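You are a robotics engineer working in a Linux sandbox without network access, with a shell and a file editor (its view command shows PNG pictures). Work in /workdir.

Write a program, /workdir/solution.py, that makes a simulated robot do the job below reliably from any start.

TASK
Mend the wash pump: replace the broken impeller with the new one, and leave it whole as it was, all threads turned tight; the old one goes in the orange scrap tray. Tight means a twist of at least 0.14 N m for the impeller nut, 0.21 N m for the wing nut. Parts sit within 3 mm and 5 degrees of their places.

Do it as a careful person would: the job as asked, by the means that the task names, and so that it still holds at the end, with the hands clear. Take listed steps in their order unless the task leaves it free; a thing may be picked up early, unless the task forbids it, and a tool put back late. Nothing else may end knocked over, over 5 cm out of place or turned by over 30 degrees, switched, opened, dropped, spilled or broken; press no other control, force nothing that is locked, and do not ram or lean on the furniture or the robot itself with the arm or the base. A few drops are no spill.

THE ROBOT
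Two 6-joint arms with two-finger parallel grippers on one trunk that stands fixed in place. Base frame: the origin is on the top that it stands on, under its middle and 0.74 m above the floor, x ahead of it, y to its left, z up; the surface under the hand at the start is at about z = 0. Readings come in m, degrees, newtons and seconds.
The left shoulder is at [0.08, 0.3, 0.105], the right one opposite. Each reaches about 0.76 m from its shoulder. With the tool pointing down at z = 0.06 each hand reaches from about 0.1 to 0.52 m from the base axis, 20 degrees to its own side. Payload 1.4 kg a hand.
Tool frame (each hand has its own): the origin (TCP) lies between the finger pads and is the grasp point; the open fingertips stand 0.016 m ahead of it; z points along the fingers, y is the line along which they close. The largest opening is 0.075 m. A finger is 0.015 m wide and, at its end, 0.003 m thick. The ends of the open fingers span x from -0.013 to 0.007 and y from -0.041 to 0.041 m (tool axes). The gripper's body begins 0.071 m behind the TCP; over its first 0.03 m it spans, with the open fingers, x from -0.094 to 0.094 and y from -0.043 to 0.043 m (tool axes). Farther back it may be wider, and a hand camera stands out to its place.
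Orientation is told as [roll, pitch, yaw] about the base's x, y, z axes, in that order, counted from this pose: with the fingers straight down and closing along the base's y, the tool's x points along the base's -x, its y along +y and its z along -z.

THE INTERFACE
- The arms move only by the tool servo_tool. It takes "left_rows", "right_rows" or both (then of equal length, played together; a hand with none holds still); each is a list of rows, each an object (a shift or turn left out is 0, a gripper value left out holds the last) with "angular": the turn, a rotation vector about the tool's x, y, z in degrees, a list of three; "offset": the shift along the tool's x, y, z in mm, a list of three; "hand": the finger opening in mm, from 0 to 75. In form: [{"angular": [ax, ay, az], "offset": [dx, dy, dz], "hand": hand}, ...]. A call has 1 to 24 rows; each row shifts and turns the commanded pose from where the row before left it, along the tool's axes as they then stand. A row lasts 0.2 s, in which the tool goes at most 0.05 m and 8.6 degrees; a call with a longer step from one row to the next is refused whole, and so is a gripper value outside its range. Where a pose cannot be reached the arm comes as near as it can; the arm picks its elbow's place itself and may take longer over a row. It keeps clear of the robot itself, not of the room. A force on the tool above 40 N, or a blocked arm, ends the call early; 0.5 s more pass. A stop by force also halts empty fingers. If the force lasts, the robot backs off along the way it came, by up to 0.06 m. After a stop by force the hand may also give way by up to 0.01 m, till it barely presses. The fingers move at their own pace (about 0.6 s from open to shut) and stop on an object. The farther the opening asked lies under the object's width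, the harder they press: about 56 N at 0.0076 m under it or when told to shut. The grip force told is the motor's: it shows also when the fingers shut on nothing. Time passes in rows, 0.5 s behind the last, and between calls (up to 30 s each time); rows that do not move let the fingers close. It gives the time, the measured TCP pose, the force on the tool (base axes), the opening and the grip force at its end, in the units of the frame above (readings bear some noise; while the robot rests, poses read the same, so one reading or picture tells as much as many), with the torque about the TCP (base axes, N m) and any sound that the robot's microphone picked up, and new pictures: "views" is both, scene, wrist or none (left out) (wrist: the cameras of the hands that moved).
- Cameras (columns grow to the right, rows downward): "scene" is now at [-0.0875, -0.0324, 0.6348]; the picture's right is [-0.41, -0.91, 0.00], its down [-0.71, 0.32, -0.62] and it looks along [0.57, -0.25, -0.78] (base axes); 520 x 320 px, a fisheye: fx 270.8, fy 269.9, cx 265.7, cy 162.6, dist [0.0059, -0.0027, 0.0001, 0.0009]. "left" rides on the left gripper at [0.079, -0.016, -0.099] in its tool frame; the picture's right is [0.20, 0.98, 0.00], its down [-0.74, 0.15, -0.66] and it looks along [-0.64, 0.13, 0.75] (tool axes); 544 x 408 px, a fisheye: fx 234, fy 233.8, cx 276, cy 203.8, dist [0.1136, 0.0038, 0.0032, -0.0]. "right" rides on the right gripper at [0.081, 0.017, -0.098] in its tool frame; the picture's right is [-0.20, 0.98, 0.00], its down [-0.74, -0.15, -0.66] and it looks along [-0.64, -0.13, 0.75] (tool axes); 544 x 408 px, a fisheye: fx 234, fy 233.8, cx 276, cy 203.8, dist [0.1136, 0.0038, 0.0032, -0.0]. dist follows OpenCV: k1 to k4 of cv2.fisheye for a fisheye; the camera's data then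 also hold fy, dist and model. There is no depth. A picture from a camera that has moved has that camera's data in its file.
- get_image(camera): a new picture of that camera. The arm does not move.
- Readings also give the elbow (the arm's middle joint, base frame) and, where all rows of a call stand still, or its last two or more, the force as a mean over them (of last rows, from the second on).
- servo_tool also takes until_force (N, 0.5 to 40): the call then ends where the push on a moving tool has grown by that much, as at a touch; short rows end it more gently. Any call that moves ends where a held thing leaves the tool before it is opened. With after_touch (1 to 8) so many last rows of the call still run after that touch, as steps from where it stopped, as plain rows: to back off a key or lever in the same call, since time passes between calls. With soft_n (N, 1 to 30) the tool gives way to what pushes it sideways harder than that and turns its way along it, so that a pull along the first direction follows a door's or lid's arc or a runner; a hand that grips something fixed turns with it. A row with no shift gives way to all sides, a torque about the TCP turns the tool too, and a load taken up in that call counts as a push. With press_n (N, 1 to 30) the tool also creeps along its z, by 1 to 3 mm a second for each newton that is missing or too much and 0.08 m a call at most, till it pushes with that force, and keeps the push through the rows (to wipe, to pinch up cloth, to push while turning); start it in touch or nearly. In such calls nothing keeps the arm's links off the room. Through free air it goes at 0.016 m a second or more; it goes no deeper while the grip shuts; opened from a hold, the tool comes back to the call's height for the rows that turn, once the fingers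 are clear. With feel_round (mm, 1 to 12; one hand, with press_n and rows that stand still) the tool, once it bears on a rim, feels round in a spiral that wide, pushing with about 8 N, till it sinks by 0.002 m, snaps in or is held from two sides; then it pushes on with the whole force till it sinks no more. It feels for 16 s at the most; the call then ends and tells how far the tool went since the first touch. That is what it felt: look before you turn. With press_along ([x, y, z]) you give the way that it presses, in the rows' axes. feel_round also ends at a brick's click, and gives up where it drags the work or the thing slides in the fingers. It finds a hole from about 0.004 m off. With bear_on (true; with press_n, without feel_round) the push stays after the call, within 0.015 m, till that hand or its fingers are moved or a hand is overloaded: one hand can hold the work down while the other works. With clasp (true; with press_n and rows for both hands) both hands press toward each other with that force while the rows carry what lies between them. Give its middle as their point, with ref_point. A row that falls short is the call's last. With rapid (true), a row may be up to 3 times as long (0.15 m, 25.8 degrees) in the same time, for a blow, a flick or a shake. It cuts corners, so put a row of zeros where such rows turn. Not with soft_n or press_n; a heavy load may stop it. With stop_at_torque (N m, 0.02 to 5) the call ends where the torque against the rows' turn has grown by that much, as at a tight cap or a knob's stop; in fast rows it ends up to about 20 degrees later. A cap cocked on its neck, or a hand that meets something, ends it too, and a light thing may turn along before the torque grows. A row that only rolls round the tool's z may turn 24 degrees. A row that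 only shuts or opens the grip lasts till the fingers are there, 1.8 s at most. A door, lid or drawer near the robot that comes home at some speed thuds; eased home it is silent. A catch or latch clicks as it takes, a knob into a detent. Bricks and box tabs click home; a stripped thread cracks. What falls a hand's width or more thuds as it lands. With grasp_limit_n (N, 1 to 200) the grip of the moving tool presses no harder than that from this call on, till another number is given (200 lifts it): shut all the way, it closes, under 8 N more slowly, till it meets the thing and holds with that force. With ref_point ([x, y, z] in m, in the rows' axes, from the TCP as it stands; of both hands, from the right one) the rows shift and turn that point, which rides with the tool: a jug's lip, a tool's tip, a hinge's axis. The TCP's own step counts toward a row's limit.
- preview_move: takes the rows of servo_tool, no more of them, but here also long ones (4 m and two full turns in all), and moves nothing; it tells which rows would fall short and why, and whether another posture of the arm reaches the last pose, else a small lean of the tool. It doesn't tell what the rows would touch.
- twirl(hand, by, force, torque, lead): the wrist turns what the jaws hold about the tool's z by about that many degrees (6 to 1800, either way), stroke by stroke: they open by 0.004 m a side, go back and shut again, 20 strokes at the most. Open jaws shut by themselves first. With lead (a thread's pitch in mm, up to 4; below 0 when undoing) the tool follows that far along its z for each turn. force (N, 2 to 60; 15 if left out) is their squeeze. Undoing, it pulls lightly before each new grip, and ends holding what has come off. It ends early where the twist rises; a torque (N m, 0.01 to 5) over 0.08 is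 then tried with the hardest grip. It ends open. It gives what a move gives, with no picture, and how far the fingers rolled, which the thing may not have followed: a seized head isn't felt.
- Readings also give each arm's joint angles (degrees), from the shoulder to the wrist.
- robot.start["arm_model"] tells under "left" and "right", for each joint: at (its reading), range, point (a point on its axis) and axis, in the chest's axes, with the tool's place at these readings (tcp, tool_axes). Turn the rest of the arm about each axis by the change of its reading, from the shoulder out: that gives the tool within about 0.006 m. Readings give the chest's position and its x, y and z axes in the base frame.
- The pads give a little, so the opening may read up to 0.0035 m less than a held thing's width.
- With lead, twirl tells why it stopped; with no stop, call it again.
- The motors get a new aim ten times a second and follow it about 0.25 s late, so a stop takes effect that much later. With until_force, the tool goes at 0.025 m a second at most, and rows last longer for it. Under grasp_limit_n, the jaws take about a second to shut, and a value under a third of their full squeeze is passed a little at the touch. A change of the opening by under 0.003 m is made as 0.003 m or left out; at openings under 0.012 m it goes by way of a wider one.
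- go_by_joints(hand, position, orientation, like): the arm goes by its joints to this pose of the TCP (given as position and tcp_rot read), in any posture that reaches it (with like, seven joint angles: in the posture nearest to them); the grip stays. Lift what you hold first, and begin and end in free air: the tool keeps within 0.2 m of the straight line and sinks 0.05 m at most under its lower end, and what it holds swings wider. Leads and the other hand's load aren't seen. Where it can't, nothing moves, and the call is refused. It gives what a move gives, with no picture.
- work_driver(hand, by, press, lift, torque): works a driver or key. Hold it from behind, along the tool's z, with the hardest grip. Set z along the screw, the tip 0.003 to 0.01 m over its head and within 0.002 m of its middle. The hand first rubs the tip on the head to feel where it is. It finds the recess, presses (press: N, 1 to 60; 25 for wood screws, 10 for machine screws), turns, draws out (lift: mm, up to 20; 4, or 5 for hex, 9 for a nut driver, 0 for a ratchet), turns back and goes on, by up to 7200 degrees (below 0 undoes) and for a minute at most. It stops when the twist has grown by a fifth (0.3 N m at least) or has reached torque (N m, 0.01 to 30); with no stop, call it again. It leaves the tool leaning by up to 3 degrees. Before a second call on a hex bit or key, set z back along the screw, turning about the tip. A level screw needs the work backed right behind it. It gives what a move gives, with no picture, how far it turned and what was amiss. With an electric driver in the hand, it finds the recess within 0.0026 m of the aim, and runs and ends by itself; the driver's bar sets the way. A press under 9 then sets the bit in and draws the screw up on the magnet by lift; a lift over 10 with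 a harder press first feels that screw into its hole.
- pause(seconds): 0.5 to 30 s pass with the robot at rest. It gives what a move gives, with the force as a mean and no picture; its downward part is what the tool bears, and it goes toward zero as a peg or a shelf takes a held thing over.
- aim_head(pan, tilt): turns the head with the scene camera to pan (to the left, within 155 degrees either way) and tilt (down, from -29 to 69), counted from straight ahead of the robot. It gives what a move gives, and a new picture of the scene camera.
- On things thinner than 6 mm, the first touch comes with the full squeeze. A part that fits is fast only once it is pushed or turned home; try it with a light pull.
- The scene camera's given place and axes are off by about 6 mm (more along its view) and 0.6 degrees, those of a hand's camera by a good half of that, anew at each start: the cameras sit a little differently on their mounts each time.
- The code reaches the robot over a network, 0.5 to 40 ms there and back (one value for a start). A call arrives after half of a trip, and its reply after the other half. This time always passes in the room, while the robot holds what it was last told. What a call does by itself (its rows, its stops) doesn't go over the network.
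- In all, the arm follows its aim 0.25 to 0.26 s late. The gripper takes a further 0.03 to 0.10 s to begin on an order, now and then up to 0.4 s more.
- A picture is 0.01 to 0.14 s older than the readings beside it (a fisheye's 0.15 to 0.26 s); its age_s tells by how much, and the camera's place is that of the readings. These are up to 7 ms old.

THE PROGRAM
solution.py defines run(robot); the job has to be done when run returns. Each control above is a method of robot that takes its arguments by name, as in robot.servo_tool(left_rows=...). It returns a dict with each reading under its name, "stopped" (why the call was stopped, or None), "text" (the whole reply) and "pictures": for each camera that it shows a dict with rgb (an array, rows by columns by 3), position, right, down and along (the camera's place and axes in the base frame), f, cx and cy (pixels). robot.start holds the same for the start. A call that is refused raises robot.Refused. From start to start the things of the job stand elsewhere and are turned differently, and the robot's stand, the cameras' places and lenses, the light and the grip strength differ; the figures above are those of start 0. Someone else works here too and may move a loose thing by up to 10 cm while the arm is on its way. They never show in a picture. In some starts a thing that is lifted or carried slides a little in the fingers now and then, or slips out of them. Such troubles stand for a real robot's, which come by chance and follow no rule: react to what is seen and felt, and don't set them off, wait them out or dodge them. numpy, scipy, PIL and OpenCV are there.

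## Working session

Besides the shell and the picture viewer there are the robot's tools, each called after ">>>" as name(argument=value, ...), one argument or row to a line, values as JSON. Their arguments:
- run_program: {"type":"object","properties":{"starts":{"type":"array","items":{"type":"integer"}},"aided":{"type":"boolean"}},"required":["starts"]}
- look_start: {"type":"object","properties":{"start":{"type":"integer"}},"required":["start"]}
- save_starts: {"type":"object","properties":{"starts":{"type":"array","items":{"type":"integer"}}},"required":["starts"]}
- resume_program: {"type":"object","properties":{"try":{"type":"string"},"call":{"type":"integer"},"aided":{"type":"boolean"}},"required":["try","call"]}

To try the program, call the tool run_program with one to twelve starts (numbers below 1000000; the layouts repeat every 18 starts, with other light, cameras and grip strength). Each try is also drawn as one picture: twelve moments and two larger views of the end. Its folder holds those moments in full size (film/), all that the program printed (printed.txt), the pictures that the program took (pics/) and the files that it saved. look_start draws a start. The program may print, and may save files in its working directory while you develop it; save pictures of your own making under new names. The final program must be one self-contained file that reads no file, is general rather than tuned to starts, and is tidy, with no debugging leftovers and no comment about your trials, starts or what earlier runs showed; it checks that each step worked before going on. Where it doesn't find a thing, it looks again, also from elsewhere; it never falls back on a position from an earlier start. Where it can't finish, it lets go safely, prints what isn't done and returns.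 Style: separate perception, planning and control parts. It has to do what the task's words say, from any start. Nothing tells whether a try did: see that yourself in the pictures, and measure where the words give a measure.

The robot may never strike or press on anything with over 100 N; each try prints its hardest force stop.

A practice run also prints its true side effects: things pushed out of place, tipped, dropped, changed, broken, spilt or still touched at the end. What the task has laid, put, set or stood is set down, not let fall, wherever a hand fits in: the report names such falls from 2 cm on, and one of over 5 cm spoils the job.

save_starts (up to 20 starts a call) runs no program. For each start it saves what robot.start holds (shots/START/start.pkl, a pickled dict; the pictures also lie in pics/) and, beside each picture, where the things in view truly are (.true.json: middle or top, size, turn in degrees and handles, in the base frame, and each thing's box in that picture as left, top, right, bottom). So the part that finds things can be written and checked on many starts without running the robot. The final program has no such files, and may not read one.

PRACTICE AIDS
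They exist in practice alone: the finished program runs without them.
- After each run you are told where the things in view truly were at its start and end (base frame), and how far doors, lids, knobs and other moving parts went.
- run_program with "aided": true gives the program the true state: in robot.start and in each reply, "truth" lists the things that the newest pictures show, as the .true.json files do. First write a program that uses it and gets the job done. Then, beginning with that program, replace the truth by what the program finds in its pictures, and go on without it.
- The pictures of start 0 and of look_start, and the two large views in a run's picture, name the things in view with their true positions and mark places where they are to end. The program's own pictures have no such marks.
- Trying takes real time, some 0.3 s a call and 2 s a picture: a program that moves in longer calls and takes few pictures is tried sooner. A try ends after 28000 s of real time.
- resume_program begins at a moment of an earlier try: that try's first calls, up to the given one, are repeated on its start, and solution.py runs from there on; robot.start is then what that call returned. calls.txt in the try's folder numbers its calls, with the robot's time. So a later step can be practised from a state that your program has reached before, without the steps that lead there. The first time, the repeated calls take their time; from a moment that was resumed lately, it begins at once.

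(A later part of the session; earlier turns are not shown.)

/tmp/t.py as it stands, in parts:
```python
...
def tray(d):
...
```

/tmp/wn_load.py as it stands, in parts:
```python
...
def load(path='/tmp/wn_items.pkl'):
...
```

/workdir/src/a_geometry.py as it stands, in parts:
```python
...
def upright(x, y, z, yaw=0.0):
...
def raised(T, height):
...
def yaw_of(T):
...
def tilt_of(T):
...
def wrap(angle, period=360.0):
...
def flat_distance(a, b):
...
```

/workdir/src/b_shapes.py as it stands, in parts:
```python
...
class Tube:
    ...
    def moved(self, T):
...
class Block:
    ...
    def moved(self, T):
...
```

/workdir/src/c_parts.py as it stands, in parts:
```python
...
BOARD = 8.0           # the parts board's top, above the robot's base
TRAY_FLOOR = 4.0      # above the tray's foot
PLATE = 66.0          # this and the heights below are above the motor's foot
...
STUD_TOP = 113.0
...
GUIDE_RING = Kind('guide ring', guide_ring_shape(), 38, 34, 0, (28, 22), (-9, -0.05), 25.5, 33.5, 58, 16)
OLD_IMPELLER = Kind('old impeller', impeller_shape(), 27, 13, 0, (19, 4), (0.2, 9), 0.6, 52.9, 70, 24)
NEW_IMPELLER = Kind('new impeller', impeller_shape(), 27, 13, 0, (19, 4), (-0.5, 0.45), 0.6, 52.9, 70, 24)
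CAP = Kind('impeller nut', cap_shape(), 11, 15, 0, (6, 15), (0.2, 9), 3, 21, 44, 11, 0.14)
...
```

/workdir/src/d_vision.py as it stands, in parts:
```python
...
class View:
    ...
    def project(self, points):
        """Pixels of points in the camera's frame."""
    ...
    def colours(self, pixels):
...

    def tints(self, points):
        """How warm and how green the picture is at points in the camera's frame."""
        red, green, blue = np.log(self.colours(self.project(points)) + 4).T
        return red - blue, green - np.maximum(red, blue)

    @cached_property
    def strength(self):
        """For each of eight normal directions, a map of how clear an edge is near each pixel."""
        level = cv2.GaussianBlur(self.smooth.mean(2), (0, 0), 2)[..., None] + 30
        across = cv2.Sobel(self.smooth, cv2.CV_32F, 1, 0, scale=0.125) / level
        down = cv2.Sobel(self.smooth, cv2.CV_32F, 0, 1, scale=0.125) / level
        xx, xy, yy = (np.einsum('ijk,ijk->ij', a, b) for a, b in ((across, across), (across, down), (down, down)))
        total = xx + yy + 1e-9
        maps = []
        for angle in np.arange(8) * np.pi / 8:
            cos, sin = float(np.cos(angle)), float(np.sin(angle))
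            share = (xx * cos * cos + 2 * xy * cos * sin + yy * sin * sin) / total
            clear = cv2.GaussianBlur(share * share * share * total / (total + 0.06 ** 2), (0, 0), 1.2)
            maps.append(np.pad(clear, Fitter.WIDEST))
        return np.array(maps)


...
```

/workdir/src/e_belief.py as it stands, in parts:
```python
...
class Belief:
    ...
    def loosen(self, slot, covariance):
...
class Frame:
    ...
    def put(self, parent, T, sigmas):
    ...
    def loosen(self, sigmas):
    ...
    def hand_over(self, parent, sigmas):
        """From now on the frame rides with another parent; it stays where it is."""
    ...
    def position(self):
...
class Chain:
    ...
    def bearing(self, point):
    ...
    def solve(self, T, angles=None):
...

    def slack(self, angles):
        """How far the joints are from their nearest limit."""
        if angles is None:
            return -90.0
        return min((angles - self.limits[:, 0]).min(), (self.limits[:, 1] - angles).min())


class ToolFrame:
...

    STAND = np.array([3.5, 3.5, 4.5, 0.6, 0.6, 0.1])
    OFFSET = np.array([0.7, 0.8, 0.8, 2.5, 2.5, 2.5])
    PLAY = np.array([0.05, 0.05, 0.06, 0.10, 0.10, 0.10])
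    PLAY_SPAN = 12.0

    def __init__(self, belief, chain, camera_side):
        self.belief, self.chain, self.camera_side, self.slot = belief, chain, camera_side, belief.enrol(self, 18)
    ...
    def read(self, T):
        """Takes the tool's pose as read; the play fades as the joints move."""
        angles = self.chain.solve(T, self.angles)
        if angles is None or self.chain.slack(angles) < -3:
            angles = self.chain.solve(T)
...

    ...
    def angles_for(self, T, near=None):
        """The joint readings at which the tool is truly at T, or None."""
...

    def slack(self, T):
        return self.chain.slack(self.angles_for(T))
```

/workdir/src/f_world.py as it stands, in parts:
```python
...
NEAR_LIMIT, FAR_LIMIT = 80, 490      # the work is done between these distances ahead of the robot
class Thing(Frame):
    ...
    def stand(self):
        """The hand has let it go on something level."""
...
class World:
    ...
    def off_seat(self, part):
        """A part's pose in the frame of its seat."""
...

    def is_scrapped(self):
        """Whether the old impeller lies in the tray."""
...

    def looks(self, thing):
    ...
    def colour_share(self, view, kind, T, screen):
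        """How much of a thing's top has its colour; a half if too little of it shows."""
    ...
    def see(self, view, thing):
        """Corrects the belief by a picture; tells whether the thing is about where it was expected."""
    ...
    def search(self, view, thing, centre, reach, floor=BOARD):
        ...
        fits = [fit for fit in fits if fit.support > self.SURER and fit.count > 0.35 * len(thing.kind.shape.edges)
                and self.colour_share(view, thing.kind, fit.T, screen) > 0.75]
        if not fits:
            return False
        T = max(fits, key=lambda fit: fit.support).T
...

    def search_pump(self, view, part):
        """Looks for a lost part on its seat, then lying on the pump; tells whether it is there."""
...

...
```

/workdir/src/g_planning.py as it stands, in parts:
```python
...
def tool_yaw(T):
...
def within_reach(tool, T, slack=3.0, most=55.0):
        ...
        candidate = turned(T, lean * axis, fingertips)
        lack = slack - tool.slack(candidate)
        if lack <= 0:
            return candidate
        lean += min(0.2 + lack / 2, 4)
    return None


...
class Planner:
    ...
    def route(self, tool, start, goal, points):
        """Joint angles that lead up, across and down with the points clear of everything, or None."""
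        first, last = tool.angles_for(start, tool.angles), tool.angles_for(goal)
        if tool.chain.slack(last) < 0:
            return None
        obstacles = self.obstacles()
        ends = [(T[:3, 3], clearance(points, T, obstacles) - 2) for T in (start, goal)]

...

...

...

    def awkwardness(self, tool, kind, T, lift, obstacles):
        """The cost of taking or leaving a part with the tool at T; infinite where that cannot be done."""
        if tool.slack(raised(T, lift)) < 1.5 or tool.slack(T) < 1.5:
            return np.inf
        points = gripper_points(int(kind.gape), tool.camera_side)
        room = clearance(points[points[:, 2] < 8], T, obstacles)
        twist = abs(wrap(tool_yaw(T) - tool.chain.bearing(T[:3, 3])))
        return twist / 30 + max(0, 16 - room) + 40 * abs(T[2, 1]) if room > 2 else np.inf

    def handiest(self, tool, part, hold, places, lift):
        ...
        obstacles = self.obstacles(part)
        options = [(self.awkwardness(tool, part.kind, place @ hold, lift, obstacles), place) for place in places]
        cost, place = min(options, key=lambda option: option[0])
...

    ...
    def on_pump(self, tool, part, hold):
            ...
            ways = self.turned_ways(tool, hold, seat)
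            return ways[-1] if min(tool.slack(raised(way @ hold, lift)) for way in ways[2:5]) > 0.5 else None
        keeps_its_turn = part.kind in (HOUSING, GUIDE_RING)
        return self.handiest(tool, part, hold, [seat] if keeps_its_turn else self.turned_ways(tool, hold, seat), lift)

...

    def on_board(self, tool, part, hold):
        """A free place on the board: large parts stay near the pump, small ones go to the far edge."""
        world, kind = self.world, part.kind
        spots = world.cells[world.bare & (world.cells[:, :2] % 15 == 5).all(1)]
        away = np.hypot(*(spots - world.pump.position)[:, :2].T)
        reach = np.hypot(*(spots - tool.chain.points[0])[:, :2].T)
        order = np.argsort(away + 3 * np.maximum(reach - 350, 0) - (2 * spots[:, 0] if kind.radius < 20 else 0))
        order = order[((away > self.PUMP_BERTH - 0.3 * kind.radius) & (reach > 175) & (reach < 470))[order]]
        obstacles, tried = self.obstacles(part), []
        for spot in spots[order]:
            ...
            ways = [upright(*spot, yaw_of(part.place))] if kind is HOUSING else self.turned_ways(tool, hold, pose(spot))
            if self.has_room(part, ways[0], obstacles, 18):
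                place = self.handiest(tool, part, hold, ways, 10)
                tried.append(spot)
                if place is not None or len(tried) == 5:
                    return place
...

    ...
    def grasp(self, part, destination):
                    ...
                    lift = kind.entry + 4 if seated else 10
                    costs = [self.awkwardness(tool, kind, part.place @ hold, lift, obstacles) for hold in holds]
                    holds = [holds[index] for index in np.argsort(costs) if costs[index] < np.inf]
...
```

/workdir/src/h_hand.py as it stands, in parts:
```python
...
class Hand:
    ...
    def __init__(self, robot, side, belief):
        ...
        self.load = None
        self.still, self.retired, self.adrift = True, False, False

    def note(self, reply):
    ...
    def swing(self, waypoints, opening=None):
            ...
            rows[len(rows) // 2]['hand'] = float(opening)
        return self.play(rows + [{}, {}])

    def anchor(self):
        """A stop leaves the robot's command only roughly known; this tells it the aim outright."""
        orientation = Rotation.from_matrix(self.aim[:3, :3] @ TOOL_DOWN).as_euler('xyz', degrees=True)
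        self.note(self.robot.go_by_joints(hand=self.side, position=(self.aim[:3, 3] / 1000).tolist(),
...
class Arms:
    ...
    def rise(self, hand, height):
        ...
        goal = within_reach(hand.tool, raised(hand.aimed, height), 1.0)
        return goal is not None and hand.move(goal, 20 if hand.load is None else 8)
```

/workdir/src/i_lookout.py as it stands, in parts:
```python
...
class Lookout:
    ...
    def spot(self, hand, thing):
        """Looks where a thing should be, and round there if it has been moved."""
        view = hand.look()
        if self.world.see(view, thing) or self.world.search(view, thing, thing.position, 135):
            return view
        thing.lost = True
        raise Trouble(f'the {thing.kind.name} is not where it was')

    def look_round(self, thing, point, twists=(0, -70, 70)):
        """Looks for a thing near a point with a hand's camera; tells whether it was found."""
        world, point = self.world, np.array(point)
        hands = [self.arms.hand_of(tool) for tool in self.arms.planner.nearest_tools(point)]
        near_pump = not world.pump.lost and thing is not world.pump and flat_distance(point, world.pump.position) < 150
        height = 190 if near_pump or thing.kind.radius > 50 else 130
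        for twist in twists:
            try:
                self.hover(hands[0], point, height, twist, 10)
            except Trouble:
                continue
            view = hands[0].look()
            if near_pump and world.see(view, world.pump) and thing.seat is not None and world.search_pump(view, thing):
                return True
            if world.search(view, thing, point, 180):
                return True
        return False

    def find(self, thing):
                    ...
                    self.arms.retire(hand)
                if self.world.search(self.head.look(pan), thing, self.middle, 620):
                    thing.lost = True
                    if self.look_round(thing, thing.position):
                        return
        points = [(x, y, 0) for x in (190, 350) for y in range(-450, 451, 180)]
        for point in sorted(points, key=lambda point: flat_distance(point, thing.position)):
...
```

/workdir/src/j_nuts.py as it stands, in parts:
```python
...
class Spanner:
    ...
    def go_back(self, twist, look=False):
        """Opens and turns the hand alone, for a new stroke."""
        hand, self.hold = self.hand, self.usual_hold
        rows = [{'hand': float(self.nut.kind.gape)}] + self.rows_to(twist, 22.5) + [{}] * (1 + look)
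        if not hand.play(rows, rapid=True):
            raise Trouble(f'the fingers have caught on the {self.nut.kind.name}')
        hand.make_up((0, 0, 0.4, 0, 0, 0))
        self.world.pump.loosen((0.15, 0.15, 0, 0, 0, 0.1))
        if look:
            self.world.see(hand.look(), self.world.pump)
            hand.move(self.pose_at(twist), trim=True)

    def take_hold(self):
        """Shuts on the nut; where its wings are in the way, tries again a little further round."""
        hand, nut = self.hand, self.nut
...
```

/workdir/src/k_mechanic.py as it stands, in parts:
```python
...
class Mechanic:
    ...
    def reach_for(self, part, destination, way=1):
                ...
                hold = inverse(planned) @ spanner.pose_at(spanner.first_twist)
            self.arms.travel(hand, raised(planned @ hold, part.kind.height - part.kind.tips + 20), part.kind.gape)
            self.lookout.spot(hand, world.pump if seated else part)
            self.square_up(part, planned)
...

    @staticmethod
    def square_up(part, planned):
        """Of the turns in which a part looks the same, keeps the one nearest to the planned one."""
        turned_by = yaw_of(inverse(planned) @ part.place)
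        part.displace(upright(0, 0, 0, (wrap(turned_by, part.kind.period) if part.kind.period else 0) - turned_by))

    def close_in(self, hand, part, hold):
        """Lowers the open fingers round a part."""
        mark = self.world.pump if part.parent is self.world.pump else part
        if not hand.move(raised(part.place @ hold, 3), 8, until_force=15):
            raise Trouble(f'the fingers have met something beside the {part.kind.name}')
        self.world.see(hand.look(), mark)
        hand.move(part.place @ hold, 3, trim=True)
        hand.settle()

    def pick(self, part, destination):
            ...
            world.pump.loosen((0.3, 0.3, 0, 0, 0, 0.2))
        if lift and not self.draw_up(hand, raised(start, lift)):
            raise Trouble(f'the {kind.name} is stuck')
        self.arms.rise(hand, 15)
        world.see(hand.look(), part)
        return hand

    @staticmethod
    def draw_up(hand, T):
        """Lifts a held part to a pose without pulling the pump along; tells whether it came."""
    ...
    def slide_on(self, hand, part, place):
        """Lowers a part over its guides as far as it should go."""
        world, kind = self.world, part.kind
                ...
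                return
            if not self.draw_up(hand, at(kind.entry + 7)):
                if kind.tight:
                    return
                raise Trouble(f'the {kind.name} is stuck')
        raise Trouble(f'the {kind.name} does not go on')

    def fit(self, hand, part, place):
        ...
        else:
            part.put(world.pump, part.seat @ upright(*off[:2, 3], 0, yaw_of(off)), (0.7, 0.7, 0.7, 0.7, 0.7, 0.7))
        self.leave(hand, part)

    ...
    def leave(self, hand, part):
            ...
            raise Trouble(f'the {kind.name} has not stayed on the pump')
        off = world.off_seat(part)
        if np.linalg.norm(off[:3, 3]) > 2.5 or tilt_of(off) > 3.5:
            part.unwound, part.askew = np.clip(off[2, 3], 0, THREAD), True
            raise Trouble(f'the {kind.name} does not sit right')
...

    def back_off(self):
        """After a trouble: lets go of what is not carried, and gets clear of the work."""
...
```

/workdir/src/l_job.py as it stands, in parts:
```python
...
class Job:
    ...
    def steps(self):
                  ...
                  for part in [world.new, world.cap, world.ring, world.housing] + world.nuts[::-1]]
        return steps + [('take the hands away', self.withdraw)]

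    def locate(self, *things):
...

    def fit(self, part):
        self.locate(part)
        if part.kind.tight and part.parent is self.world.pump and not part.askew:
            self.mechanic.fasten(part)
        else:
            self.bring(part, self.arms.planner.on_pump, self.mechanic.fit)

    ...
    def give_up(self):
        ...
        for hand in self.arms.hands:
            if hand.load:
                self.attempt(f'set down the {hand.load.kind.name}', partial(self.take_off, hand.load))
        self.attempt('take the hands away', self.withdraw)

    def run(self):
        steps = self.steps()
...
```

```bash
cd /workdir && grep -n "====== step" runs/014_start32/trace.txt; awk '/====== step 5/{p=1} p' runs/014_start32/trace.txt | sed -E "s/  +/ /g; s/\[ /[/g; s/ \]/]/g; s/\. / /g; s/lag\[[^]]*\]\[[^]]*\]//; s/trim\[[^]]*\]//; s/ sd\[.*//" | head -44 | cut -c1-200; grep -h "until_force': 15" runs/014_start{20,21,25,34,36}/trace.txt | grep -v " g [0-9] " | sed -E "s/  +/ /g; s/.*F\[/F[/" | awk '{printf "%s %s %s o%s; ", $1,$2,$3,$(NF-4)}'; grep -c "stopped" runs/014_start{20,21,25,34,36}/trace.txt
```

```text
1:====== step 0 find the pump at call 0 t 0 cpu 0
7:====== step 1 learn how the hands are off at call 3 t 9 cpu 10
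53:====== step 2 take off the wing nut at call 38 t 75 cpu 18
102:====== step 3 take off the wing nut at call 70 t 138 cpu 25
186:====== step 4 take off the wing nut at call 126 t 250 cpu 32
263:====== step 5 take off the housing at call 179 t 362 cpu 35
297:====== step 5 set down the housing at call 202 t 406 cpu 37
314:====== step 5 take the hands away at call 214 t 425 cpu 38
====== step 5 take off the housing at call 179 t 362 cpu 35
 plan housing -> on_board: left yaw -53 pitch 11 1.2s
#181 [370] r 24r p[210.7 -515 184.2] yaw -54.6 lean 0.0  F[0.7 -1.9 0.9] T[0.01 -0.03 0.07] o 42.4 g 0 q4 81
#182 [376] l 24r [70.0] p[288.4 2.6 168.3] yaw -52.2 lean 10.7  F[2.2 -2.6 1.6] T[0.02 0.05 0.] o 70.1 g 0 q4 80
 see@183 motor ok 0.72 n361 d[-0.7 0.5 0.8 -0.1 0.1 0.2] / 0.72 n361 d[-0.7 0.5 0.8 -0.1 0.2 0.2] col 1.00
 at [289.4 -0.5 8.2] yaw 27.1 tilt 0.0 | true [288 -3 8.] yaw -64.0 tilt 0
#184 [378] l 8r {'until_force': 15} p[286 2.2 133.] yaw -52.5 lean 10.7  F[2.1 -2.6 0.8] T[0.03 -0.01 -0.04] o 70.1 g 0 q4 70
 see@185 motor ok 0.71 n300 d[-1.5 -1.8 0.4 -0.1 0 -0.1] / 0.71 n300 d[-1.5 -1.8 0.4 -0.1 0 -0.2] col 1.00
 at [289.1 -1.4 8.2] yaw 27.0 tilt 0.1 | true [288 -3 8.] yaw -64.0 tilt 0
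#186 [380] l 4r p[287.8 0.9 131.4] yaw -52.2 lean 11.2   F[-1.5 2.1 -1.2] T[-0.02 -0.05 -0.02] o 70.1 g 0 q4 70
#187 [381] l 3r p[287.8 0.8 131.4] yaw -52.2 lean 11.2   F[-1.3 1.9 -0.8] T[0.01 0 -0.01] o 70.1 g 0 q4 70
#188 [383] l 3r [39.4] p[287.7 0.1 131.5] yaw -52.3 lean 11.2   F[-0.4 1.1 -0.1] T[-0.06 0.02 -0.03] o 43.9 g 30 q4 70
 ! 189 stopped in row 5 (left hand): the force on the tool changed by as much as was asked; the commanded pose now lies on the row's line, as far along as the tool got
#189 [384] l 16r {'until_force': 15} p[288 -0.2 134.6] yaw -51.9 lean 10.5  F[3.3 -2.1 -2.6] T[-0.01 0.12 -0.03] o 43.7 g 30 q4 71
 ! 190 stopped in row 3 (left hand): the force on the tool changed by as much as was asked; the commanded pose now lies on the row's line, as far along as the tool got
#190 [385] l 14r {'until_force': 15} p[288.2 0.1 134.7] yaw -52.2 lean 10.4  F[2.5 -1.8 -3.2] T[0.02 0.04 0.02] o 43.7 g 30 q4 72
 ! 191 stopped in row 3 (left hand): the force on the tool changed by as much as was asked; the commanded pose now lies on the row's line, as far along as the tool got
#191 [387] l 14r {'until_force': 15} p[288.2 -0.3 134.5] yaw -52.2 lean 10.3  F[2.9 -1.8 -2.9] T[-0.06 0.07 0.04] o 43.7 g 30 q4 72
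 ! 192 stopped in row 4 (left hand): the force on the tool changed by as much as was asked; the commanded pose now lies on the row's line, as far along as the tool got
#192 [388] l 14r {'until_force': 15} p[288.3 -0.1 134.6] yaw -52.1 lean 10.5  F[2.3 -1.7 -3.] T[-0.01 0.15 -0.05] o 43.7 g 29 q4 71
!!!!!! TROUBLE <run_path>.Trouble: the housing is stuck
#193 [390] l 10r p[287.8 -2.5 179.2] yaw -52.5 lean 10.2  F[-2.4 3.8 -22.8] T[-0.06 0.05 0.] o 43.3 g 29 q4 84
 ! 195 stopped in row 15 (left hand): the force on the tool passed its limit at 40 N (the readings are from after the stop); the commanded pose is now the measured one
#195 [395] l 16r p[244.5 171.7 123.6] yaw -51.6 lean 12.0  F[-0.7 1.7 6.7] T[-0.13 -0.2 0.11] o 43.3 g 32 q4 65
!!!!!! TROUBLE <run_path>.Trouble: the left arm was stopped on its way
#196 [397] l 10r p[243.4 172.2 165.3] yaw -51.5 lean 10.4  F[-1.8 0.8 -22.9] T[-0.06 -0.04 0.01] o 43.3 g 32 q4 76
 ! 198 stopped in row 4 (left hand): the force on the tool passed its limit at 66 N (the readings are from after the stop); the commanded pose is now the measured one
#198 [399] l 5r p[242.3 175.4 123.3] yaw -51.8 lean 11.7  F[0.1 4.7 8.7] T[-0.4 0.27 0.03] o 43.3 g 32 q4 66
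!!!!!! TROUBLE <run_path>.Trouble: the left arm was stopped on its way
#199 [402] l 10r p[240.5 174.9 166.] yaw -51.5 lean 10.5  F[-1.6 1.1 -22.7] T[-0.05 0.01 -0.03] o 43.1 g 32 q4 76
 ! 201 stopped in row 4 (left hand): the force on the tool passed its limit at 44 N (the readings are from after the stop); the commanded pose is now the measured one
#201 [404] l 5r p[242 176.6 123.7] yaw -51.8 lean 11.3  F[1.2 1 4.7] T[-0.23 0.04 0.02] o 43.3 g 32 q4 66
!!!!!! TROUBLE <run_path>.Trouble: the left arm was stopped on its way
#202 [406] l 10r p[239.6 175.9 167.3] yaw -51.9 lean 10.3  F[-1.7 1.5 -22.3] T[-0.05 0 0.02] o 43.1 g 31 q4 77
====== step 5 set down the housing at call 202 t 406 cpu 37
 ! 204 stopped in row 4 (left hand): the force on the tool passed its limit at 45 N (the readings are from after the stop); the commanded pose is now the measured one
#204 [409] l 5r p[242.9 175.9 123.5] yaw -52.0 lean 11.2  F[-0.6 1.3 2.6] T[-0.11 0.15 -0.01] o 43.3 g 32 q4 66
!!!!!! TROUBLE <run_path>.Trouble: the left arm was stopped on its way
#205 [411] l 10r p[240.5 175.1 166.8] yaw -52.1 lean 10.1  F[-1.9 1.2 -22.5] T[-0.04 -0.01 0.] o 43.1 g 32 q4 77
 ! 207 stopped in row 4 (left hand): the force on the tool passed its limit at 43 N (the readings are from after the stop); the commanded pose is now the measured one
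#207 [413] l 5r p[241.9 176.2 123.7] yaw -52.4 lean 11.4  F[0.4 1.1 5.7] T[-0.16 0.33 0.03] o 43.3 g 32 q4 66
!!!!!! TROUBLE <run_path>.Trouble: the left arm was stopped on its way
#208 [416] l 10r p[240.1 175.7 167.7] yaw -52.4 lean 10.3  F[-2.1 1.1 -22.8] T[-0.04 -0.01 0.02] o 43.1 g 32 q4 77
 ! 210 stopped in row 4 (left hand): the force on the tool passed its limit at 64 N (the readings are from after the stop); the commanded pose is now the measured one
F[-2. 2.9 -3. o44.4; F[-1.8 -2.6 -1.7] o33.9; F[-1.4 -2.1 -1.3] o51.9; F[ 0.1 0.2 o51.7; F[-0.2 0.1 -1.5] o33.2; F[ 0.2 -0.2 o44.2; F[-1.7 2.2 -2.8] o44.2; F[-2.3 2.2 -1.8] o33.0; F[-0.7 -1.1 -1. o51.8; F[ 0.3 0.1 o52.8; F[ 0.1 -0.5 o33.9; F[-0.8 0.4 -1.8] o44.2; F[-2.2 2.8 -3.2] o44.2; F[-2. 2.5 -1.7] o33.8; F[-2.1 -2.1 -1.6] o52.1; F[ 0.1 -0.2 o51.6; F[ 0.5 -0.3 o33.8; F[-0. -0.1 -2.4] o44.2; F[-1.7 2.1 -2.7] o43.9; F[-1.6 1.9 -1.4] o33.6; F[-1.3 -2.6 -1.4] o52.9; F[ 0.4 -0.1 o51.7; F[ 0.6 -0.3 o33.8; F[ 0.3 0.2 o43.9; F[-1.9 -1.5 -2.8] o43.1; F[-1.5 3.8 -2.3] o33.7; F[-0. 0.4 -1.4] o52.8; F[ 0.3 -0. o51.5; F[-0.3 0.2 -1.4] o33.7; F[-0.6 -1.8 -1.8] o44.0; runs/014_start20/trace.txt:12
runs/014_start21/trace.txt:11
runs/014_start25/trace.txt:10
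runs/014_start34/trace.txt:12
runs/014_start36/trace.txt:11
```

```bash
cd /workdir && cp -r src /tmp/src_014 && python3 - <<'E'
import re
def sub(f,a,b,n=1):
    s=open('src/'+f).read(); assert s.count(a)>=1,(f,a); assert n!=1 or s.count(a)==1,(f,a,s.count(a)); open('src/'+f,'w').write(s.replace(a,b))
# ---- limits
sub('e_belief.py','''    def slack(self, angles):
        """How far the joints are from their nearest limit."""
        if angles is None:
            return -90.0
        return min((angles - self.limits[:, 0]).min(), (self.limits[:, 1] - angles).min())
''','''    def slacks(self, angles):
        """How far each joint is from its nearest limit."""
        if angles is None:
            return np.full(6, -90.0)
        return np.minimum(angles - self.limits[:, 0], self.limits[:, 1] - angles)
''')
sub('e_belief.py','self.chain.slack(angles) < -3','self.chain.slacks(angles).min() < -3')
sub('e_belief.py','''    def slack(self, T):
        return self.chain.slack(self.angles_for(T))
''','''    def slacks(self, T):
        """With the tool at T, how far each joint is from the end of its range as read, or from its hard stop."""
        angles = self.angles_for(T)
        if angles is None:
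            return self.chain.slacks(None)
        return np.minimum(self.chain.slacks(angles), self.chain.slacks(self.chain.solve(T, angles)) + self.OVERTRAVEL)
''')
sub('e_belief.py','''    PLAY_SPAN = 12.0
''','''    PLAY_SPAN = 12.0
    OVERTRAVEL = 2.0      # from the end of a joint's range to its hard stop
''')
sub('e_belief.py','OFFSET = np.array([0.7, 0.8, 0.8, 2.5, 2.5, 2.5])','OFFSET = np.array([0.7, 0.8, 0.8, 3.2, 2.5, 2.5])')
sub('g_planning.py','''        lack = slack - tool.slack(candidate)
        if lack <= 0:
            return candidate
''','''        slacks = tool.slacks(candidate)
        lack = slack - slacks[:5].min()
        if lack <= 0:
            return candidate if slacks[5] > 0 else None
''')
sub('g_planning.py','''        first, last = tool.angles_for(start, tool.angles), tool.angles_for(goal)
        if tool.chain.slack(last) < 0:
            return None
        obstacles = self.obstacles()
''','''        first, last, obstacles = tool.angles_for(start, tool.angles), tool.angles_for(goal), self.obstacles()
''')
sub('g_planning.py','''    def awkwardness(self, tool, kind, T, lift, obstacles):
        """The cost of taking or leaving a part with the tool at T; infinite where that cannot be done."""
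        if tool.slack(raised(T, lift)) < 1.5 or tool.slack(T) < 1.5:
            return np.inf
        points = gripper_points(int(kind.gape), tool.camera_side)
        room = clearance(points[points[:, 2] < 8], T, obstacles)
        twist = abs(wrap(tool_yaw(T) - tool.chain.bearing(T[:3, 3])))
        return twist / 30 + max(0, 16 - room) + 40 * abs(T[2, 1]) if room > 2 else np.inf
''','''    @staticmethod
    def can_reach(tool, part, T):
        """Plans made before a part is in the hand keep more to spare, since the hold comes out a little off."""
        return (tool.slacks(T) > ([0.3] * 5 + [2] if part.held else [1.3] * 5 + [8])).all()

    def awkwardness(self, tool, part, T, lift, obstacles):
        """The cost of taking or leaving a part with the tool at T; infinite where that cannot be done."""
        if not (self.can_reach(tool, part, raised(T, lift)) and self.can_reach(tool, part, T)):
            return np.inf
        points = gripper_points(int(part.kind.gape), tool.camera_side)
        room = clearance(points[points[:, 2] < 8], T, obstacles)
        twist = abs(wrap(tool_yaw(T) - tool.chain.bearing(T[:3, 3])))
        return twist / 30 + max(0, 16 - room) + 40 * abs(T[2, 1]) if room > (0.5 if part.held else 2) else np.inf
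''')
sub('g_planning.py','self.awkwardness(tool, part.kind, place @ hold','self.awkwardness(tool, part, place @ hold')
sub('g_planning.py','self.awkwardness(tool, kind, part.place @ hold','self.awkwardness(tool, part, part.place @ hold')
sub('g_planning.py','''            return ways[-1] if min(tool.slack(raised(way @ hold, lift)) for way in ways[2:5]) > 0.5 else None
''','''            slack = min(tool.slacks(raised(way @ hold, lift)).min() for way in ways[2:5])
            return ways[-1] if slack > (-0.5 if part.held else 0.5) else None
''')
sub('g_planning.py','''    def on_board(self, tool, part, hold):
        """A free place on the board: large parts stay near the pump, small ones go to the far edge."""
        world, kind = self.world, part.kind
''','''    def on_board(self, tool, part, hold):
        """A free place on the board; a part that is in the hand already can make do with less."""
        places = (self.free_place(tool, part, hold, ease) for ease in ((0, 1) if part.held else (0,)))
        return next((place for place in places if place is not None), None)

    def free_place(self, tool, part, hold, ease):
        """Large parts stay near the pump, small ones go to the far edge."""
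        world, kind = self.world, part.kind
''')
sub('g_planning.py','''        order = order[((away > self.PUMP_BERTH - 0.3 * kind.radius) & (reach > 175) & (reach < 470))[order]]
''','''        apart = away > self.PUMP_BERTH - 0.3 * kind.radius - 15 * ease
        order = order[(apart & (reach > 175) & (reach < 470 + 50 * ease))[order]]
''')
sub('g_planning.py','''obstacles, 18):''','''obstacles, 18 - 10 * ease):''')
sub('g_planning.py','len(tried) == 5:','len(tried) == 5 + 10 * ease:')
# ---- colour cast
sub('d_vision.py','''    def tints(self, points):
        """How warm and how green the picture is at points in the camera's frame."""
        red, green, blue = np.log(self.colours(self.project(points)) + 4).T
        return red - blue, green - np.maximum(red, blue)
''','''    @cached_property
    def cast(self):
        """How much warmer than it is the green board looks."""
        red, green, blue = np.log(self.smooth[::3, ::3] + 4).transpose(2, 0, 1)
        excess = red - blue - BOARD_WARMTH
        board = (green - (red + blue) / 2 > 0.17) & (np.abs(excess) < 0.4)
        return np.median(excess[board]) if board.mean() > 0.02 else 0.0

    def tints(self, points):
        """How warm and how green the picture is at points in the camera's frame."""
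        red, green, blue = np.log(self.colours(self.project(points)) + 4).T
        red, blue = red - self.cast / 2, blue + self.cast / 2
        return red - blue, green - np.maximum(red, blue)
''')
sub('c_parts.py','''TRAY_FLOOR = 4.0 ''','''BOARD_WARMTH = 0.08   # log(red / blue) of its green
TRAY_FLOOR = 4.0 ''')
sub('c_parts.py','(19, 4), (0.2, 9)','(19, 4), (0.4, 9)')
sub('c_parts.py','(19, 4), (-0.5, 0.45)','(19, 4), (-0.4, 0.55)')
E
grep -n "slack(" src/*.py dev/fake.py dev/spy.py; cat dev/test_find.py | head -50; cat dev/fake.py
```

```text
import sys,time; sys.path.insert(0,'/workdir/dev')
from tools import *
exec(load_src('abcdef'))
np.set_printoptions(precision=2,suppress=True,linewidth=200)
def test(p,truth,label):
    W=World(); neck=Frame(W.belief,None,camera_pose(p)); cam=Frame(W.belief,neck,np.eye(4),(5,5,9,.6,.6,.6)); v=View(p,cam,Shape()); out=label
    ff=W.fit_freely
    for th,name in ((W.pump,'wash pump motor'),(W.tray,'orange scrap tray'),(W.new,'new impeller')):
        sup=[]
        def spy(*a):
            f=ff(*a); sup.append(f.support); return f
        W.fit_freely=spy
        t0=time.time(); ok=W.search(v,th,np.array([270,0,0.]),620); tr=[t for t in truth if t['name']==name]
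        out+=f' | {name[-6:]} {int(ok)} {np.sort(sup)[::-1][:3]} {time.time()-t0:.1f}s'
        if ok and tr: out+=f" e{(th.position[:2]-np.array(tr[0]['centre'][:2])*1000).round()} y{wrap(yaw_of(th.place)-tr[0]['yaw']-90,th.kind.period or 1):.0f}"
    print(out); W.map_board(v); return W,v
ims=[]
for n in (1,3,6,12,14,15):
    L=pickle.load(open(f'/workdir/runs/010_start{n}/log.pkl','rb')); truth=json.load(open(f'/workdir/shots/{n}/pics/000_scene.true.json'))['things']
    W,v=test(L[1]['r']['pictures']['scene'],truth,f'r{n}'); im=None
    im=draw(v,carry(inverse(v.camera.place),W.cells[W.bare][::3]),1.5,(255,255,0))
    for th in (W.pump,W.tray,W.new):
        if not th.lost: T=inverse(v.camera.place)@th.place; im=draw(v,carry(T,W.looks(th).edges[::2,:3]),1.5,im=im)
    ims.append(im)
tile(ims,2,'v/a.png')
for n in range(18):
    s=pickle.load(open(f'/workdir/shots/{n}/start.pkl','rb')); test(s['pictures']['scene'],json.load(open(f'/workdir/shots/{n}/pics/000_scene.true.json'))['things'],f's{n}')
"""A kinematic stand-in for the robot, to catch slips of the pen before a real try. usage: fake.py layout"""
import os; os.environ['OMP_NUM_THREADS']='1'; os.environ['OPENBLAS_NUM_THREADS']='1'
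import pickle,json,sys,numpy as np
sys.path.insert(0,'/workdir/dev'); from tools import load_src
N=int(sys.argv[1]); REAL=len(sys.argv)>2
exec(load_src())
TRUTH={}
for f in ('scene','right','left'):
    for t in json.load(open(f'/workdir/shots/{N}/pics/000_{f}.true.json'))['things']: TRUTH.setdefault(t['name'],t)
LAY=pickle.load(open('/workdir/dev/layouts.pkl','rb'))[N]
def fake_search(w,view,thing,centre,reach,floor=BOARD):
    key={'motor':'pump','scrap tray':'tray','new impeller':'new'}[thing.kind.name]
    x,y,yaw=LAY[key]; thing.put(None,upright(x,y,BOARD,yaw),np.ones(6)*.5); thing.lost=False; return True
def fake_map(w,view,within=None):
    c=w.cells; ok=(abs(c[:,0]-270)<143)&(abs(c[:,1]-LAY['pump'][1])<408)
    w.bare[:]=ok
real_see=World.see
def fake_see(w,view,thing):
    if REAL: real_see(w,view,thing)
    return True
World.search=fake_search; World.map_board=fake_map; World.see=fake_see; _sf=World.see_fingers; World.see_fingers=lambda *a:(_sf(*a),True)[1]
if not REAL: World.turn_scores=lambda w,v,t:np.eye(36)[(N*7+int(t.seat[1,3]))%36]
NUT=[None]
_init=Spanner.__init__
def init(s,*a): _init(s,*a); NUT[0]=s
Spanner.__init__=init
exec(open('/workdir/dev/spy.py').read())
class Fake:
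    class Refused(Exception): pass
    def __init__(s,n):
        s.start=pickle.load(open(f'/workdir/shots/{n}/start.pkl','rb'))
        s.r={k:v for k,v in s.start.items() if k!='pictures'}; s.T={}; s.M={}; s.t=0; s.w={}
        for h in ('left','right'):
            s.T[h]=pose(np.array(s.r[h+'_position'])*1000,Rotation.from_euler('xyz',s.r[h+'_tcp_rot'],degrees=True).as_matrix()@TOOL_DOWN); s.M[h]=inverse(s.T[h])@camera_pose(s.start['pictures'][h])
    def reply(s):
        for h,T in s.T.items(): s.r[h+'_position']=T[:3,3]/1000; s.r[h+'_tcp_rot']=Rotation.from_matrix(T[:3,:3]@TOOL_DOWN).as_euler('xyz',degrees=True)
        s.r['t']=s.t; s.r['text']=''; return dict(s.r)
    def servo_tool(s,**kw):
        s.r['stopped']=None
        for h in s.T:
            rows=kw.get(h+'_rows',[]); assert len(rows)<=24; k=3 if kw.get('rapid') else 1
            rolled=0
            for r in rows:
                o,a=r.get('offset',[0,0,0]),r.get('angular',[0,0,0]); assert np.linalg.norm(o)<=50*k and np.linalg.norm(a)<=8.6*k,r
                assert all(type(x) is float for x in list(o)+list(a)) or not ('offset' in r),r
                s.T[h]=s.T[h]@nudge(np.r_[o,a]); s.t+=.2; rolled+=a[2]
                if 'hand' in r:
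                    assert 0<=r['hand']<=75; tip=carry(s.T[h],(0,0,14))
                    near=[t for t in JOB.world.things if t.kind.width and not t.lost and np.linalg.norm(carry(t.place,t.kind.tips*UP)-tip)<9]
                    near=min(near,key=lambda t:np.linalg.norm(carry(t.place,t.kind.tips*UP)-tip)).kind.width if near else 0
                    s.r[h+'_opening']=max(r['hand'],near)/1000; s.r[h+'_grasp_force']=np.clip(7.4*(near-r['hand']),0,53); s.t+=.4
                if 'stop_at_torque' in kw and NUT[0].nut.unwound-rolled/360<0.1: s.r['stopped']='torque'; break
            if rows:
                sp=NUT[0]; tz=0
                if sp and s.r[h+'_grasp_force']>5 and flat_distance(sp.nut.position,s.T[h][:3,3])<10: tz=0.05+max(0,(0.05-(sp.nut.unwound-rolled/360)))*2.3
                s.r[h+'_wrist_torque']=[0,0,tz]
        s.t+=.5; return s.reply()
    def go_by_joints(s,hand,position,orientation,like):
        s.T[hand]=pose(np.array(position)*1000,Rotation.from_euler('xyz',orientation,degrees=True).as_matrix()@TOOL_DOWN); s.r['stopped']=None; s.t+=.8; return s.reply()
    def get_image(s,camera):
        p=dict(s.start['pictures'][camera]); p['rgb']=np.full_like(p['rgb'],90)
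        if camera in s.T:
            C=s.T[camera]@s.M[camera]; p.update(position=C[:3,3]/1000,right=C[:3,0],down=C[:3,1],along=C[:3,2])
        return dict(stopped=None,text='',pictures={camera:p})
    def aim_head(s,pan,tilt): return dict(s.reply(),pictures=s.get_image('scene')['pictures'])
os.makedirs(f'/tmp/fake{N}',exist_ok=True); os.chdir(f'/tmp/fake{N}')
Spy.snap=lambda s,tag: None if tag!='step' else thaw(freeze(JOB),s)
_route=Planner.route
def route(p,tool,start,goal,points):
    r=_route(p,tool,start,goal,points)
    if r is None:
        pickle.dump((freeze(JOB),start,goal,points,tool.camera_side),open('/tmp/noroute.pkl','wb'))
        print('noroute',start[:3,3],goal[:3,3],tool_yaw(start),tool_yaw(goal))
        if os.environ.get('HALT'): raise SystemExit
    return r
Planner.route=route
run(Fake(N))
```

```bash
cd /workdir && python3 - <<'E'
import re,numpy as np,glob
for kind,pat in (('back',r"\[4[24]\.0\]\{'rapid': True\}"),('turn',r"\[(10\.4|18\.0|0\.0)\]\{'rapid'")):
  for s in (20,21,22,25,31,34,36):
    v=[]
    for l in open(f'runs/014_start{s}/trace.txt'):
        if re.search(pat,l):
            m=re.search(r'lag\[([^]]*)\]',l); a=np.array(m[1].split(),float); v.append([np.hypot(a[0],a[1]),a[2]])
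    v=np.array(v); print(kind,s,len(v),np.percentile(v[:,0],[50,90,100]).round(1),np.percentile(v[:,1],[0,50,100]).round(1))
E
```

```text
back 20 97 [1.2 2.1 2.9] [-1.4  0.2  1.8]
back 21 98 [1.5 2.7 3.5] [-1.3  0.1  2.8]
back 22 37 [1.3 2.6 3.2] [-1.2  0.   1.5]
back 25 98 [1.3 3.5 4.7] [-1.5  0.2  1.9]
back 31 63 [1.9 3.6 4.2] [-1.  -0.1  2.2]
back 34 95 [1.2 2.2 2.8] [-1.1  0.3  2.4]
back 36 99 [1.5 2.7 3.4] [-1.5  0.   1.2]
turn 20 105 [0.7 1.4 2. ] [-2.1 -0.2  1.4]
turn 21 106 [0.9 1.6 2.3] [-1.4 -0.   2.6]
turn 22 38 [1.1 1.9 2.1] [-2.2 -0.1  1. ]
turn 25 106 [0.8 1.6 2.4] [-2.1 -0.1  1.4]
turn 31 68 [1.1 1.9 2.7] [-2.1 -0.2  1.1]
turn 34 103 [1.  1.7 2.1] [-1.3  0.   2.3]
turn 36 106 [0.7 1.4 2.2] [-1.4 -0.2  1. ]
```

```bash
cd /workdir && python3 - <<'E'
import re
def sub(f,a,b,n=1):
    s=open('src/'+f).read(); assert s.count(a)>=1,(f,a); assert n!=1 or s.count(a)==1,(f,a,s.count(a)); open('src/'+f,'w').write(s.replace(a,b))
# ---- hand
sub('h_hand.py','''        self.still, self.retired, self.adrift = True, False, False
''','''        self.still, self.retired = True, False
        self.adrift = False       # whether a stop has left the command only roughly known
        self.wary = False         # whether the last way ended on something
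''')
sub('h_hand.py','''        return self.play(rows + [{}, {}])

    def anchor(self):
        """A stop leaves the robot's command only roughly known; this tells it the aim outright."""
''','''        self.wary = not self.play(rows + [{}, {}], **({'until_force': 15} if self.wary else {}))
        return not self.wary

    def anchor(self):
        """Tells the robot the aim outright."""
''')
sub('h_hand.py','''        return goal is not None and hand.move(goal, 20 if hand.load is None else 8)
''','''        return goal is not None and hand.move(goal, 10, until_force=15)
''')
# ---- spanner
sub('j_nuts.py','''        hand, self.hold = self.hand, self.usual_hold
        rows = [{'hand': float(self.nut.kind.gape)}] + self.rows_to(twist, 22.5) + [{}] * (1 + look)
        if not hand.play(rows, rapid=True):
            raise Trouble(f'the fingers have caught on the {self.nut.kind.name}')
        hand.make_up((0, 0, 0.4, 0, 0, 0))
        self.world.pump.loosen((0.15, 0.15, 0, 0, 0, 0.1))
        if look:
            self.world.see(hand.look(), self.world.pump)
            hand.move(self.pose_at(twist), trim=True)
''','''        hand, self.hold = self.hand, self.usual_hold
        look = look or np.hypot(*hand.miss[:2]) > 4
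        rows = [{'hand': float(self.nut.kind.gape)}] + self.rows_to(twist, 22.5) + [{}] * (1 + look)
        if not hand.play(rows, rapid=True) or np.hypot(*hand.miss[:2]) > 9:
            raise Trouble(f'the fingers have caught on the {self.nut.kind.name}')
        hand.make_up((0, 0, 0.4, 0, 0, 0))
        self.world.pump.loosen((0.15, 0.15, 0, 0, 0, 0.1))
        if look:
            if not self.world.see(hand.look(), self.world.pump):
                raise Trouble('the pump has shifted')
            hand.move(self.pose_at(twist), trim=True)
''')
# ---- world
sub('f_world.py','''    def is_scrapped(self):''','''    def sits_right(self, part):
        off = self.off_seat(part)
        return part.parent is self.pump and np.linalg.norm(off[:3, 3]) < 2.5 and tilt_of(off) < 3.5

    def is_scrapped(self):''')
sub('f_world.py','''                and self.colour_share(view, thing.kind, fit.T, screen) > 0.75]
''','''                and self.colour_share(view, thing.kind, fit.T, screen) > 0.75
                and (view.camera.place @ fit.T)[0, 3] < FAR_LIMIT]
''')
sub('f_world.py','''    def search_pump(self, view, part):''','''    def follow(self, view, thing):
        """Looks where a thing should be, and round there if it has been moved; tells whether it is there."""
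        thing.lost = not (self.see(view, thing) or self.search(view, thing, thing.position, 135))
        return not thing.lost

    def search_pump(self, view, part):''')
# ---- lookout
sub('i_lookout.py','''        """Looks where a thing should be, and round there if it has been moved."""
        view = hand.look()
        if self.world.see(view, thing) or self.world.search(view, thing, thing.position, 135):
            return view
        thing.lost = True
        raise Trouble(f'the {thing.kind.name} is not where it was')

    def look_round(self, thing, point, twists=(0, -70, 70)):
        """Looks for a thing near a point with a hand's camera; tells whether it was found."""
        world, point = self.world, np.array(point)
        hands = [self.arms.hand_of(tool) for tool in self.arms.planner.nearest_tools(point)]
        near_pump = not world.pump.lost and thing is not world.pump and flat_distance(point, world.pump.position) < 150
        height = 190 if near_pump or thing.kind.radius > 50 else 130
        for twist in twists:
            try:
                self.hover(hands[0], point, height, twist, 10)
            except Trouble:
                continue
            view = hands[0].look()
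            if near_pump and world.see(view, world.pump) and thing.seat is not None and world.search_pump(view, thing):
                return True
            if world.search(view, thing, point, 180):
                return True
        return False
''','''        """Makes sure of a thing's place with a new picture, and gives that."""
        view = hand.look()
        if not self.world.follow(view, thing):
            raise Trouble(f'the {thing.kind.name} is not where it was')
        return view

    def is_near_pump(self, thing, point):
        pump = self.world.pump
        return thing is not pump and not pump.lost and flat_distance(point, pump.position) < 150

    def views(self, thing, point, twists):
        """Pictures of a point from a hand's camera, turned in various ways."""
        hands = [self.arms.hand_of(tool) for tool in self.arms.planner.nearest_tools(point)]
        height = 190 if self.is_near_pump(thing, point) or thing.kind.radius > 50 else 130
        for twist in twists:
            for hand in hands:
                try:
                    self.hover(hand, point, height, twist, 10)
                except Trouble:
                    continue
                yield hand.look()
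                break

    def look_round(self, thing, point, twists=(0, -70, 70)):
        """Looks for a lost thing near a point, and once more from another side; tells whether it is there."""
        world, point = self.world, np.array(point)
        for view in self.views(thing, point, twists):
            on_pump = self.is_near_pump(thing, point) and world.follow(view, world.pump) and thing.seat is not None
            if on_pump and world.search_pump(view, thing) or world.search(view, thing, point, 180):
                if any(world.see(other, thing) for other in self.views(thing, thing.position, (35, -35))):
                    return True
                thing.put(None, thing.place, np.ones(6))
                thing.lost = True
        return False
''')
sub('i_lookout.py','''                if self.world.search(self.head.look(pan), thing, self.middle, 620):
                    thing.lost = True
                    if self.look_round(thing, thing.position):
                        return
''','''                if self.world.search(self.head.look(pan), thing, self.middle, 620):
                    thing.lost = True
                    if self.look_round(thing, thing.position):
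                        return
''')
# ---- mechanic
sub('k_mechanic.py','''            self.arms.travel(hand, raised(planned @ hold, part.kind.height - part.kind.tips + 20), part.kind.gape)
''','''            top = max(part.kind.height + 20, STUD_TOP + 10 - part.seat[2, 3] if seated else 0)
            self.arms.travel(hand, raised(planned @ hold, top - part.kind.tips), part.kind.gape)
''')
sub('k_mechanic.py','''        if lift and not self.draw_up(hand, raised(start, lift)):
            raise Trouble(f'the {kind.name} is stuck')
        self.arms.rise(hand, 15)
        world.see(hand.look(), part)
        return hand
''','''        if lift and not self.draw_up(hand, raised(start, lift)):
            self.let_go(hand, kind.gape)
            part.hand_over(world.pump if seated else None, np.ones(6))
            raise Trouble(f'the {kind.name} is stuck')
        self.arms.rise(hand, 15)
        world.see(hand.look(), part)
        return hand
''')
sub('k_mechanic.py','''            if not self.draw_up(hand, at(kind.entry + 7)):
                if kind.tight:
                    return
                raise Trouble(f'the {kind.name} is stuck')
''','''            if not self.draw_up(hand, at(kind.entry + 7)):
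                return
''')
sub('k_mechanic.py','''        """Lowers a part over its guides as far as it should go."""''','''        """Lowers a part over its guides as far as it should go, or until it is stuck on them."""''')
sub('k_mechanic.py','''            part.put(world.pump, part.seat @ upright(*off[:2, 3], 0, yaw_of(off)), (0.7, 0.7, 0.7, 0.7, 0.7, 0.7))
''','''            place = upright(*off[:2, 3], 0, yaw_of(off)) if off[2, 3] < 2 else off
            part.put(world.pump, part.seat @ place, (0.7, 0.7, 0.7, 0.7, 0.7, 0.7))
''')
sub('k_mechanic.py','''        off = world.off_seat(part)
        if np.linalg.norm(off[:3, 3]) > 2.5 or tilt_of(off) > 3.5:
''','''        off = world.off_seat(part)
        if not world.sits_right(part):
''')
sub('k_mechanic.py','''    def back_off(self):''','''    def lay_down(self, hand):
        """The last resort: lowers a part straight down until something bears it, and lets go."""
        part = hand.load
        hand.move(raised(hand.aimed, -part.position[2] - 5), 5, until_force=8)
        self.let_go(hand, part.kind.gape)
        part.stand()

    def back_off(self):''')
# ---- job
sub('l_job.py','''        if part.kind.tight and part.parent is self.world.pump and not part.askew:
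            self.mechanic.fasten(part)
        else:
''','''        if part.kind.tight and part.parent is self.world.pump and not part.askew:
            self.mechanic.fasten(part)
        elif part.kind.tight or not self.world.sits_right(part):
''')
sub('l_job.py','''            if hand.load:
                self.attempt(f'set down the {hand.load.kind.name}', partial(self.take_off, hand.load))
''','''            if hand.load:
                self.attempt(f'set down the {hand.load.kind.name}', partial(self.take_off, hand.load))
            if hand.load:
                self.attempt(f'let go of the {hand.load.kind.name}', partial(self.mechanic.lay_down, hand))
''')
sub('l_job.py','''        return steps + [('take the hands away', self.withdraw)]
''','''        return steps + [('check the scrap tray', self.check_scrap), ('take the hands away', self.withdraw)]
''')
sub('l_job.py','''    def fit(self, part):''','''    def check_scrap(self):
        world = self.world
        for thing in (world.tray, world.old):
            if not thing.held:
                thing.lost = not any(world.follow(view, thing) for view in self.lookout.views(thing, world.tray.position, (0,)))
        self.scrap()

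    def fit(self, part):''')
E
sed -n 1,60p src/l_job.py
```

```text
# ======================================================================================
# The job
# ======================================================================================

class Job:
    ATTEMPTS = 6

    def __init__(self, robot):
        self.robot, self.world = robot, World()
        self.arms = Arms(robot, self.world)
        self.lookout = Lookout(robot, self.world, self.arms)
        self.mechanic = Mechanic(self.world, self.arms, self.lookout)
        self.done = 0

    def steps(self):
        world = self.world
        steps = [('find the pump', self.lookout.survey), ('learn how the hands are off', self.lookout.calibrate)]
        steps += [(f'take off the {part.kind.name}', partial(self.take_off, part))
                  for part in world.nuts + [world.housing, world.ring, world.cap]]
        steps += [('put the old impeller in the tray', self.scrap)]
        steps += [(f'fit the {part.kind.name}', partial(self.fit, part))
                  for part in [world.new, world.cap, world.ring, world.housing] + world.nuts[::-1]]
        return steps + [('check the scrap tray', self.check_scrap), ('take the hands away', self.withdraw)]

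    def locate(self, *things):
        for thing in (self.world.pump,) + things:
            if thing.lost:
                self.lookout.find(thing)

    def bring(self, part, destination, deliver):
        """Takes a part from wherever it is and delivers it; a hold that will not do is changed on the board."""
        planner = self.arms.planner
        for _ in range(3):
            hand = self.arms.hand_of(part.parent) if part.held else self.mechanic.pick(part, destination)
            place = destination(hand.tool, part, inverse(part.T))
            if place is not None:
                return deliver(hand, part, place)
            place = planner.on_board(hand.tool, part, inverse(part.T))
            if place is None:
                break
            self.mechanic.park(hand, part, place)
        raise Trouble(f'the {part.kind.name} cannot be brought to its place')

    def take_off(self, part):
        self.locate(part)
        if part.parent is not None or flat_distance(part.position, self.world.pump.position) < 130:
            self.bring(part, self.arms.planner.on_board, self.mechanic.park)

    def scrap(self):
        self.locate(self.world.tray, self.world.old)
        if not self.world.is_scrapped():
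            self.bring(self.world.old, self.arms.planner.in_tray, self.mechanic.scrap)

    def check_scrap(self):
        world = self.world
        for thing in (world.tray, world.old):
            if not thing.held:
                thing.lost = not any(world.follow(view, thing) for view in self.lookout.views(thing, world.tray.position, (0,)))
        self.scrap()
```

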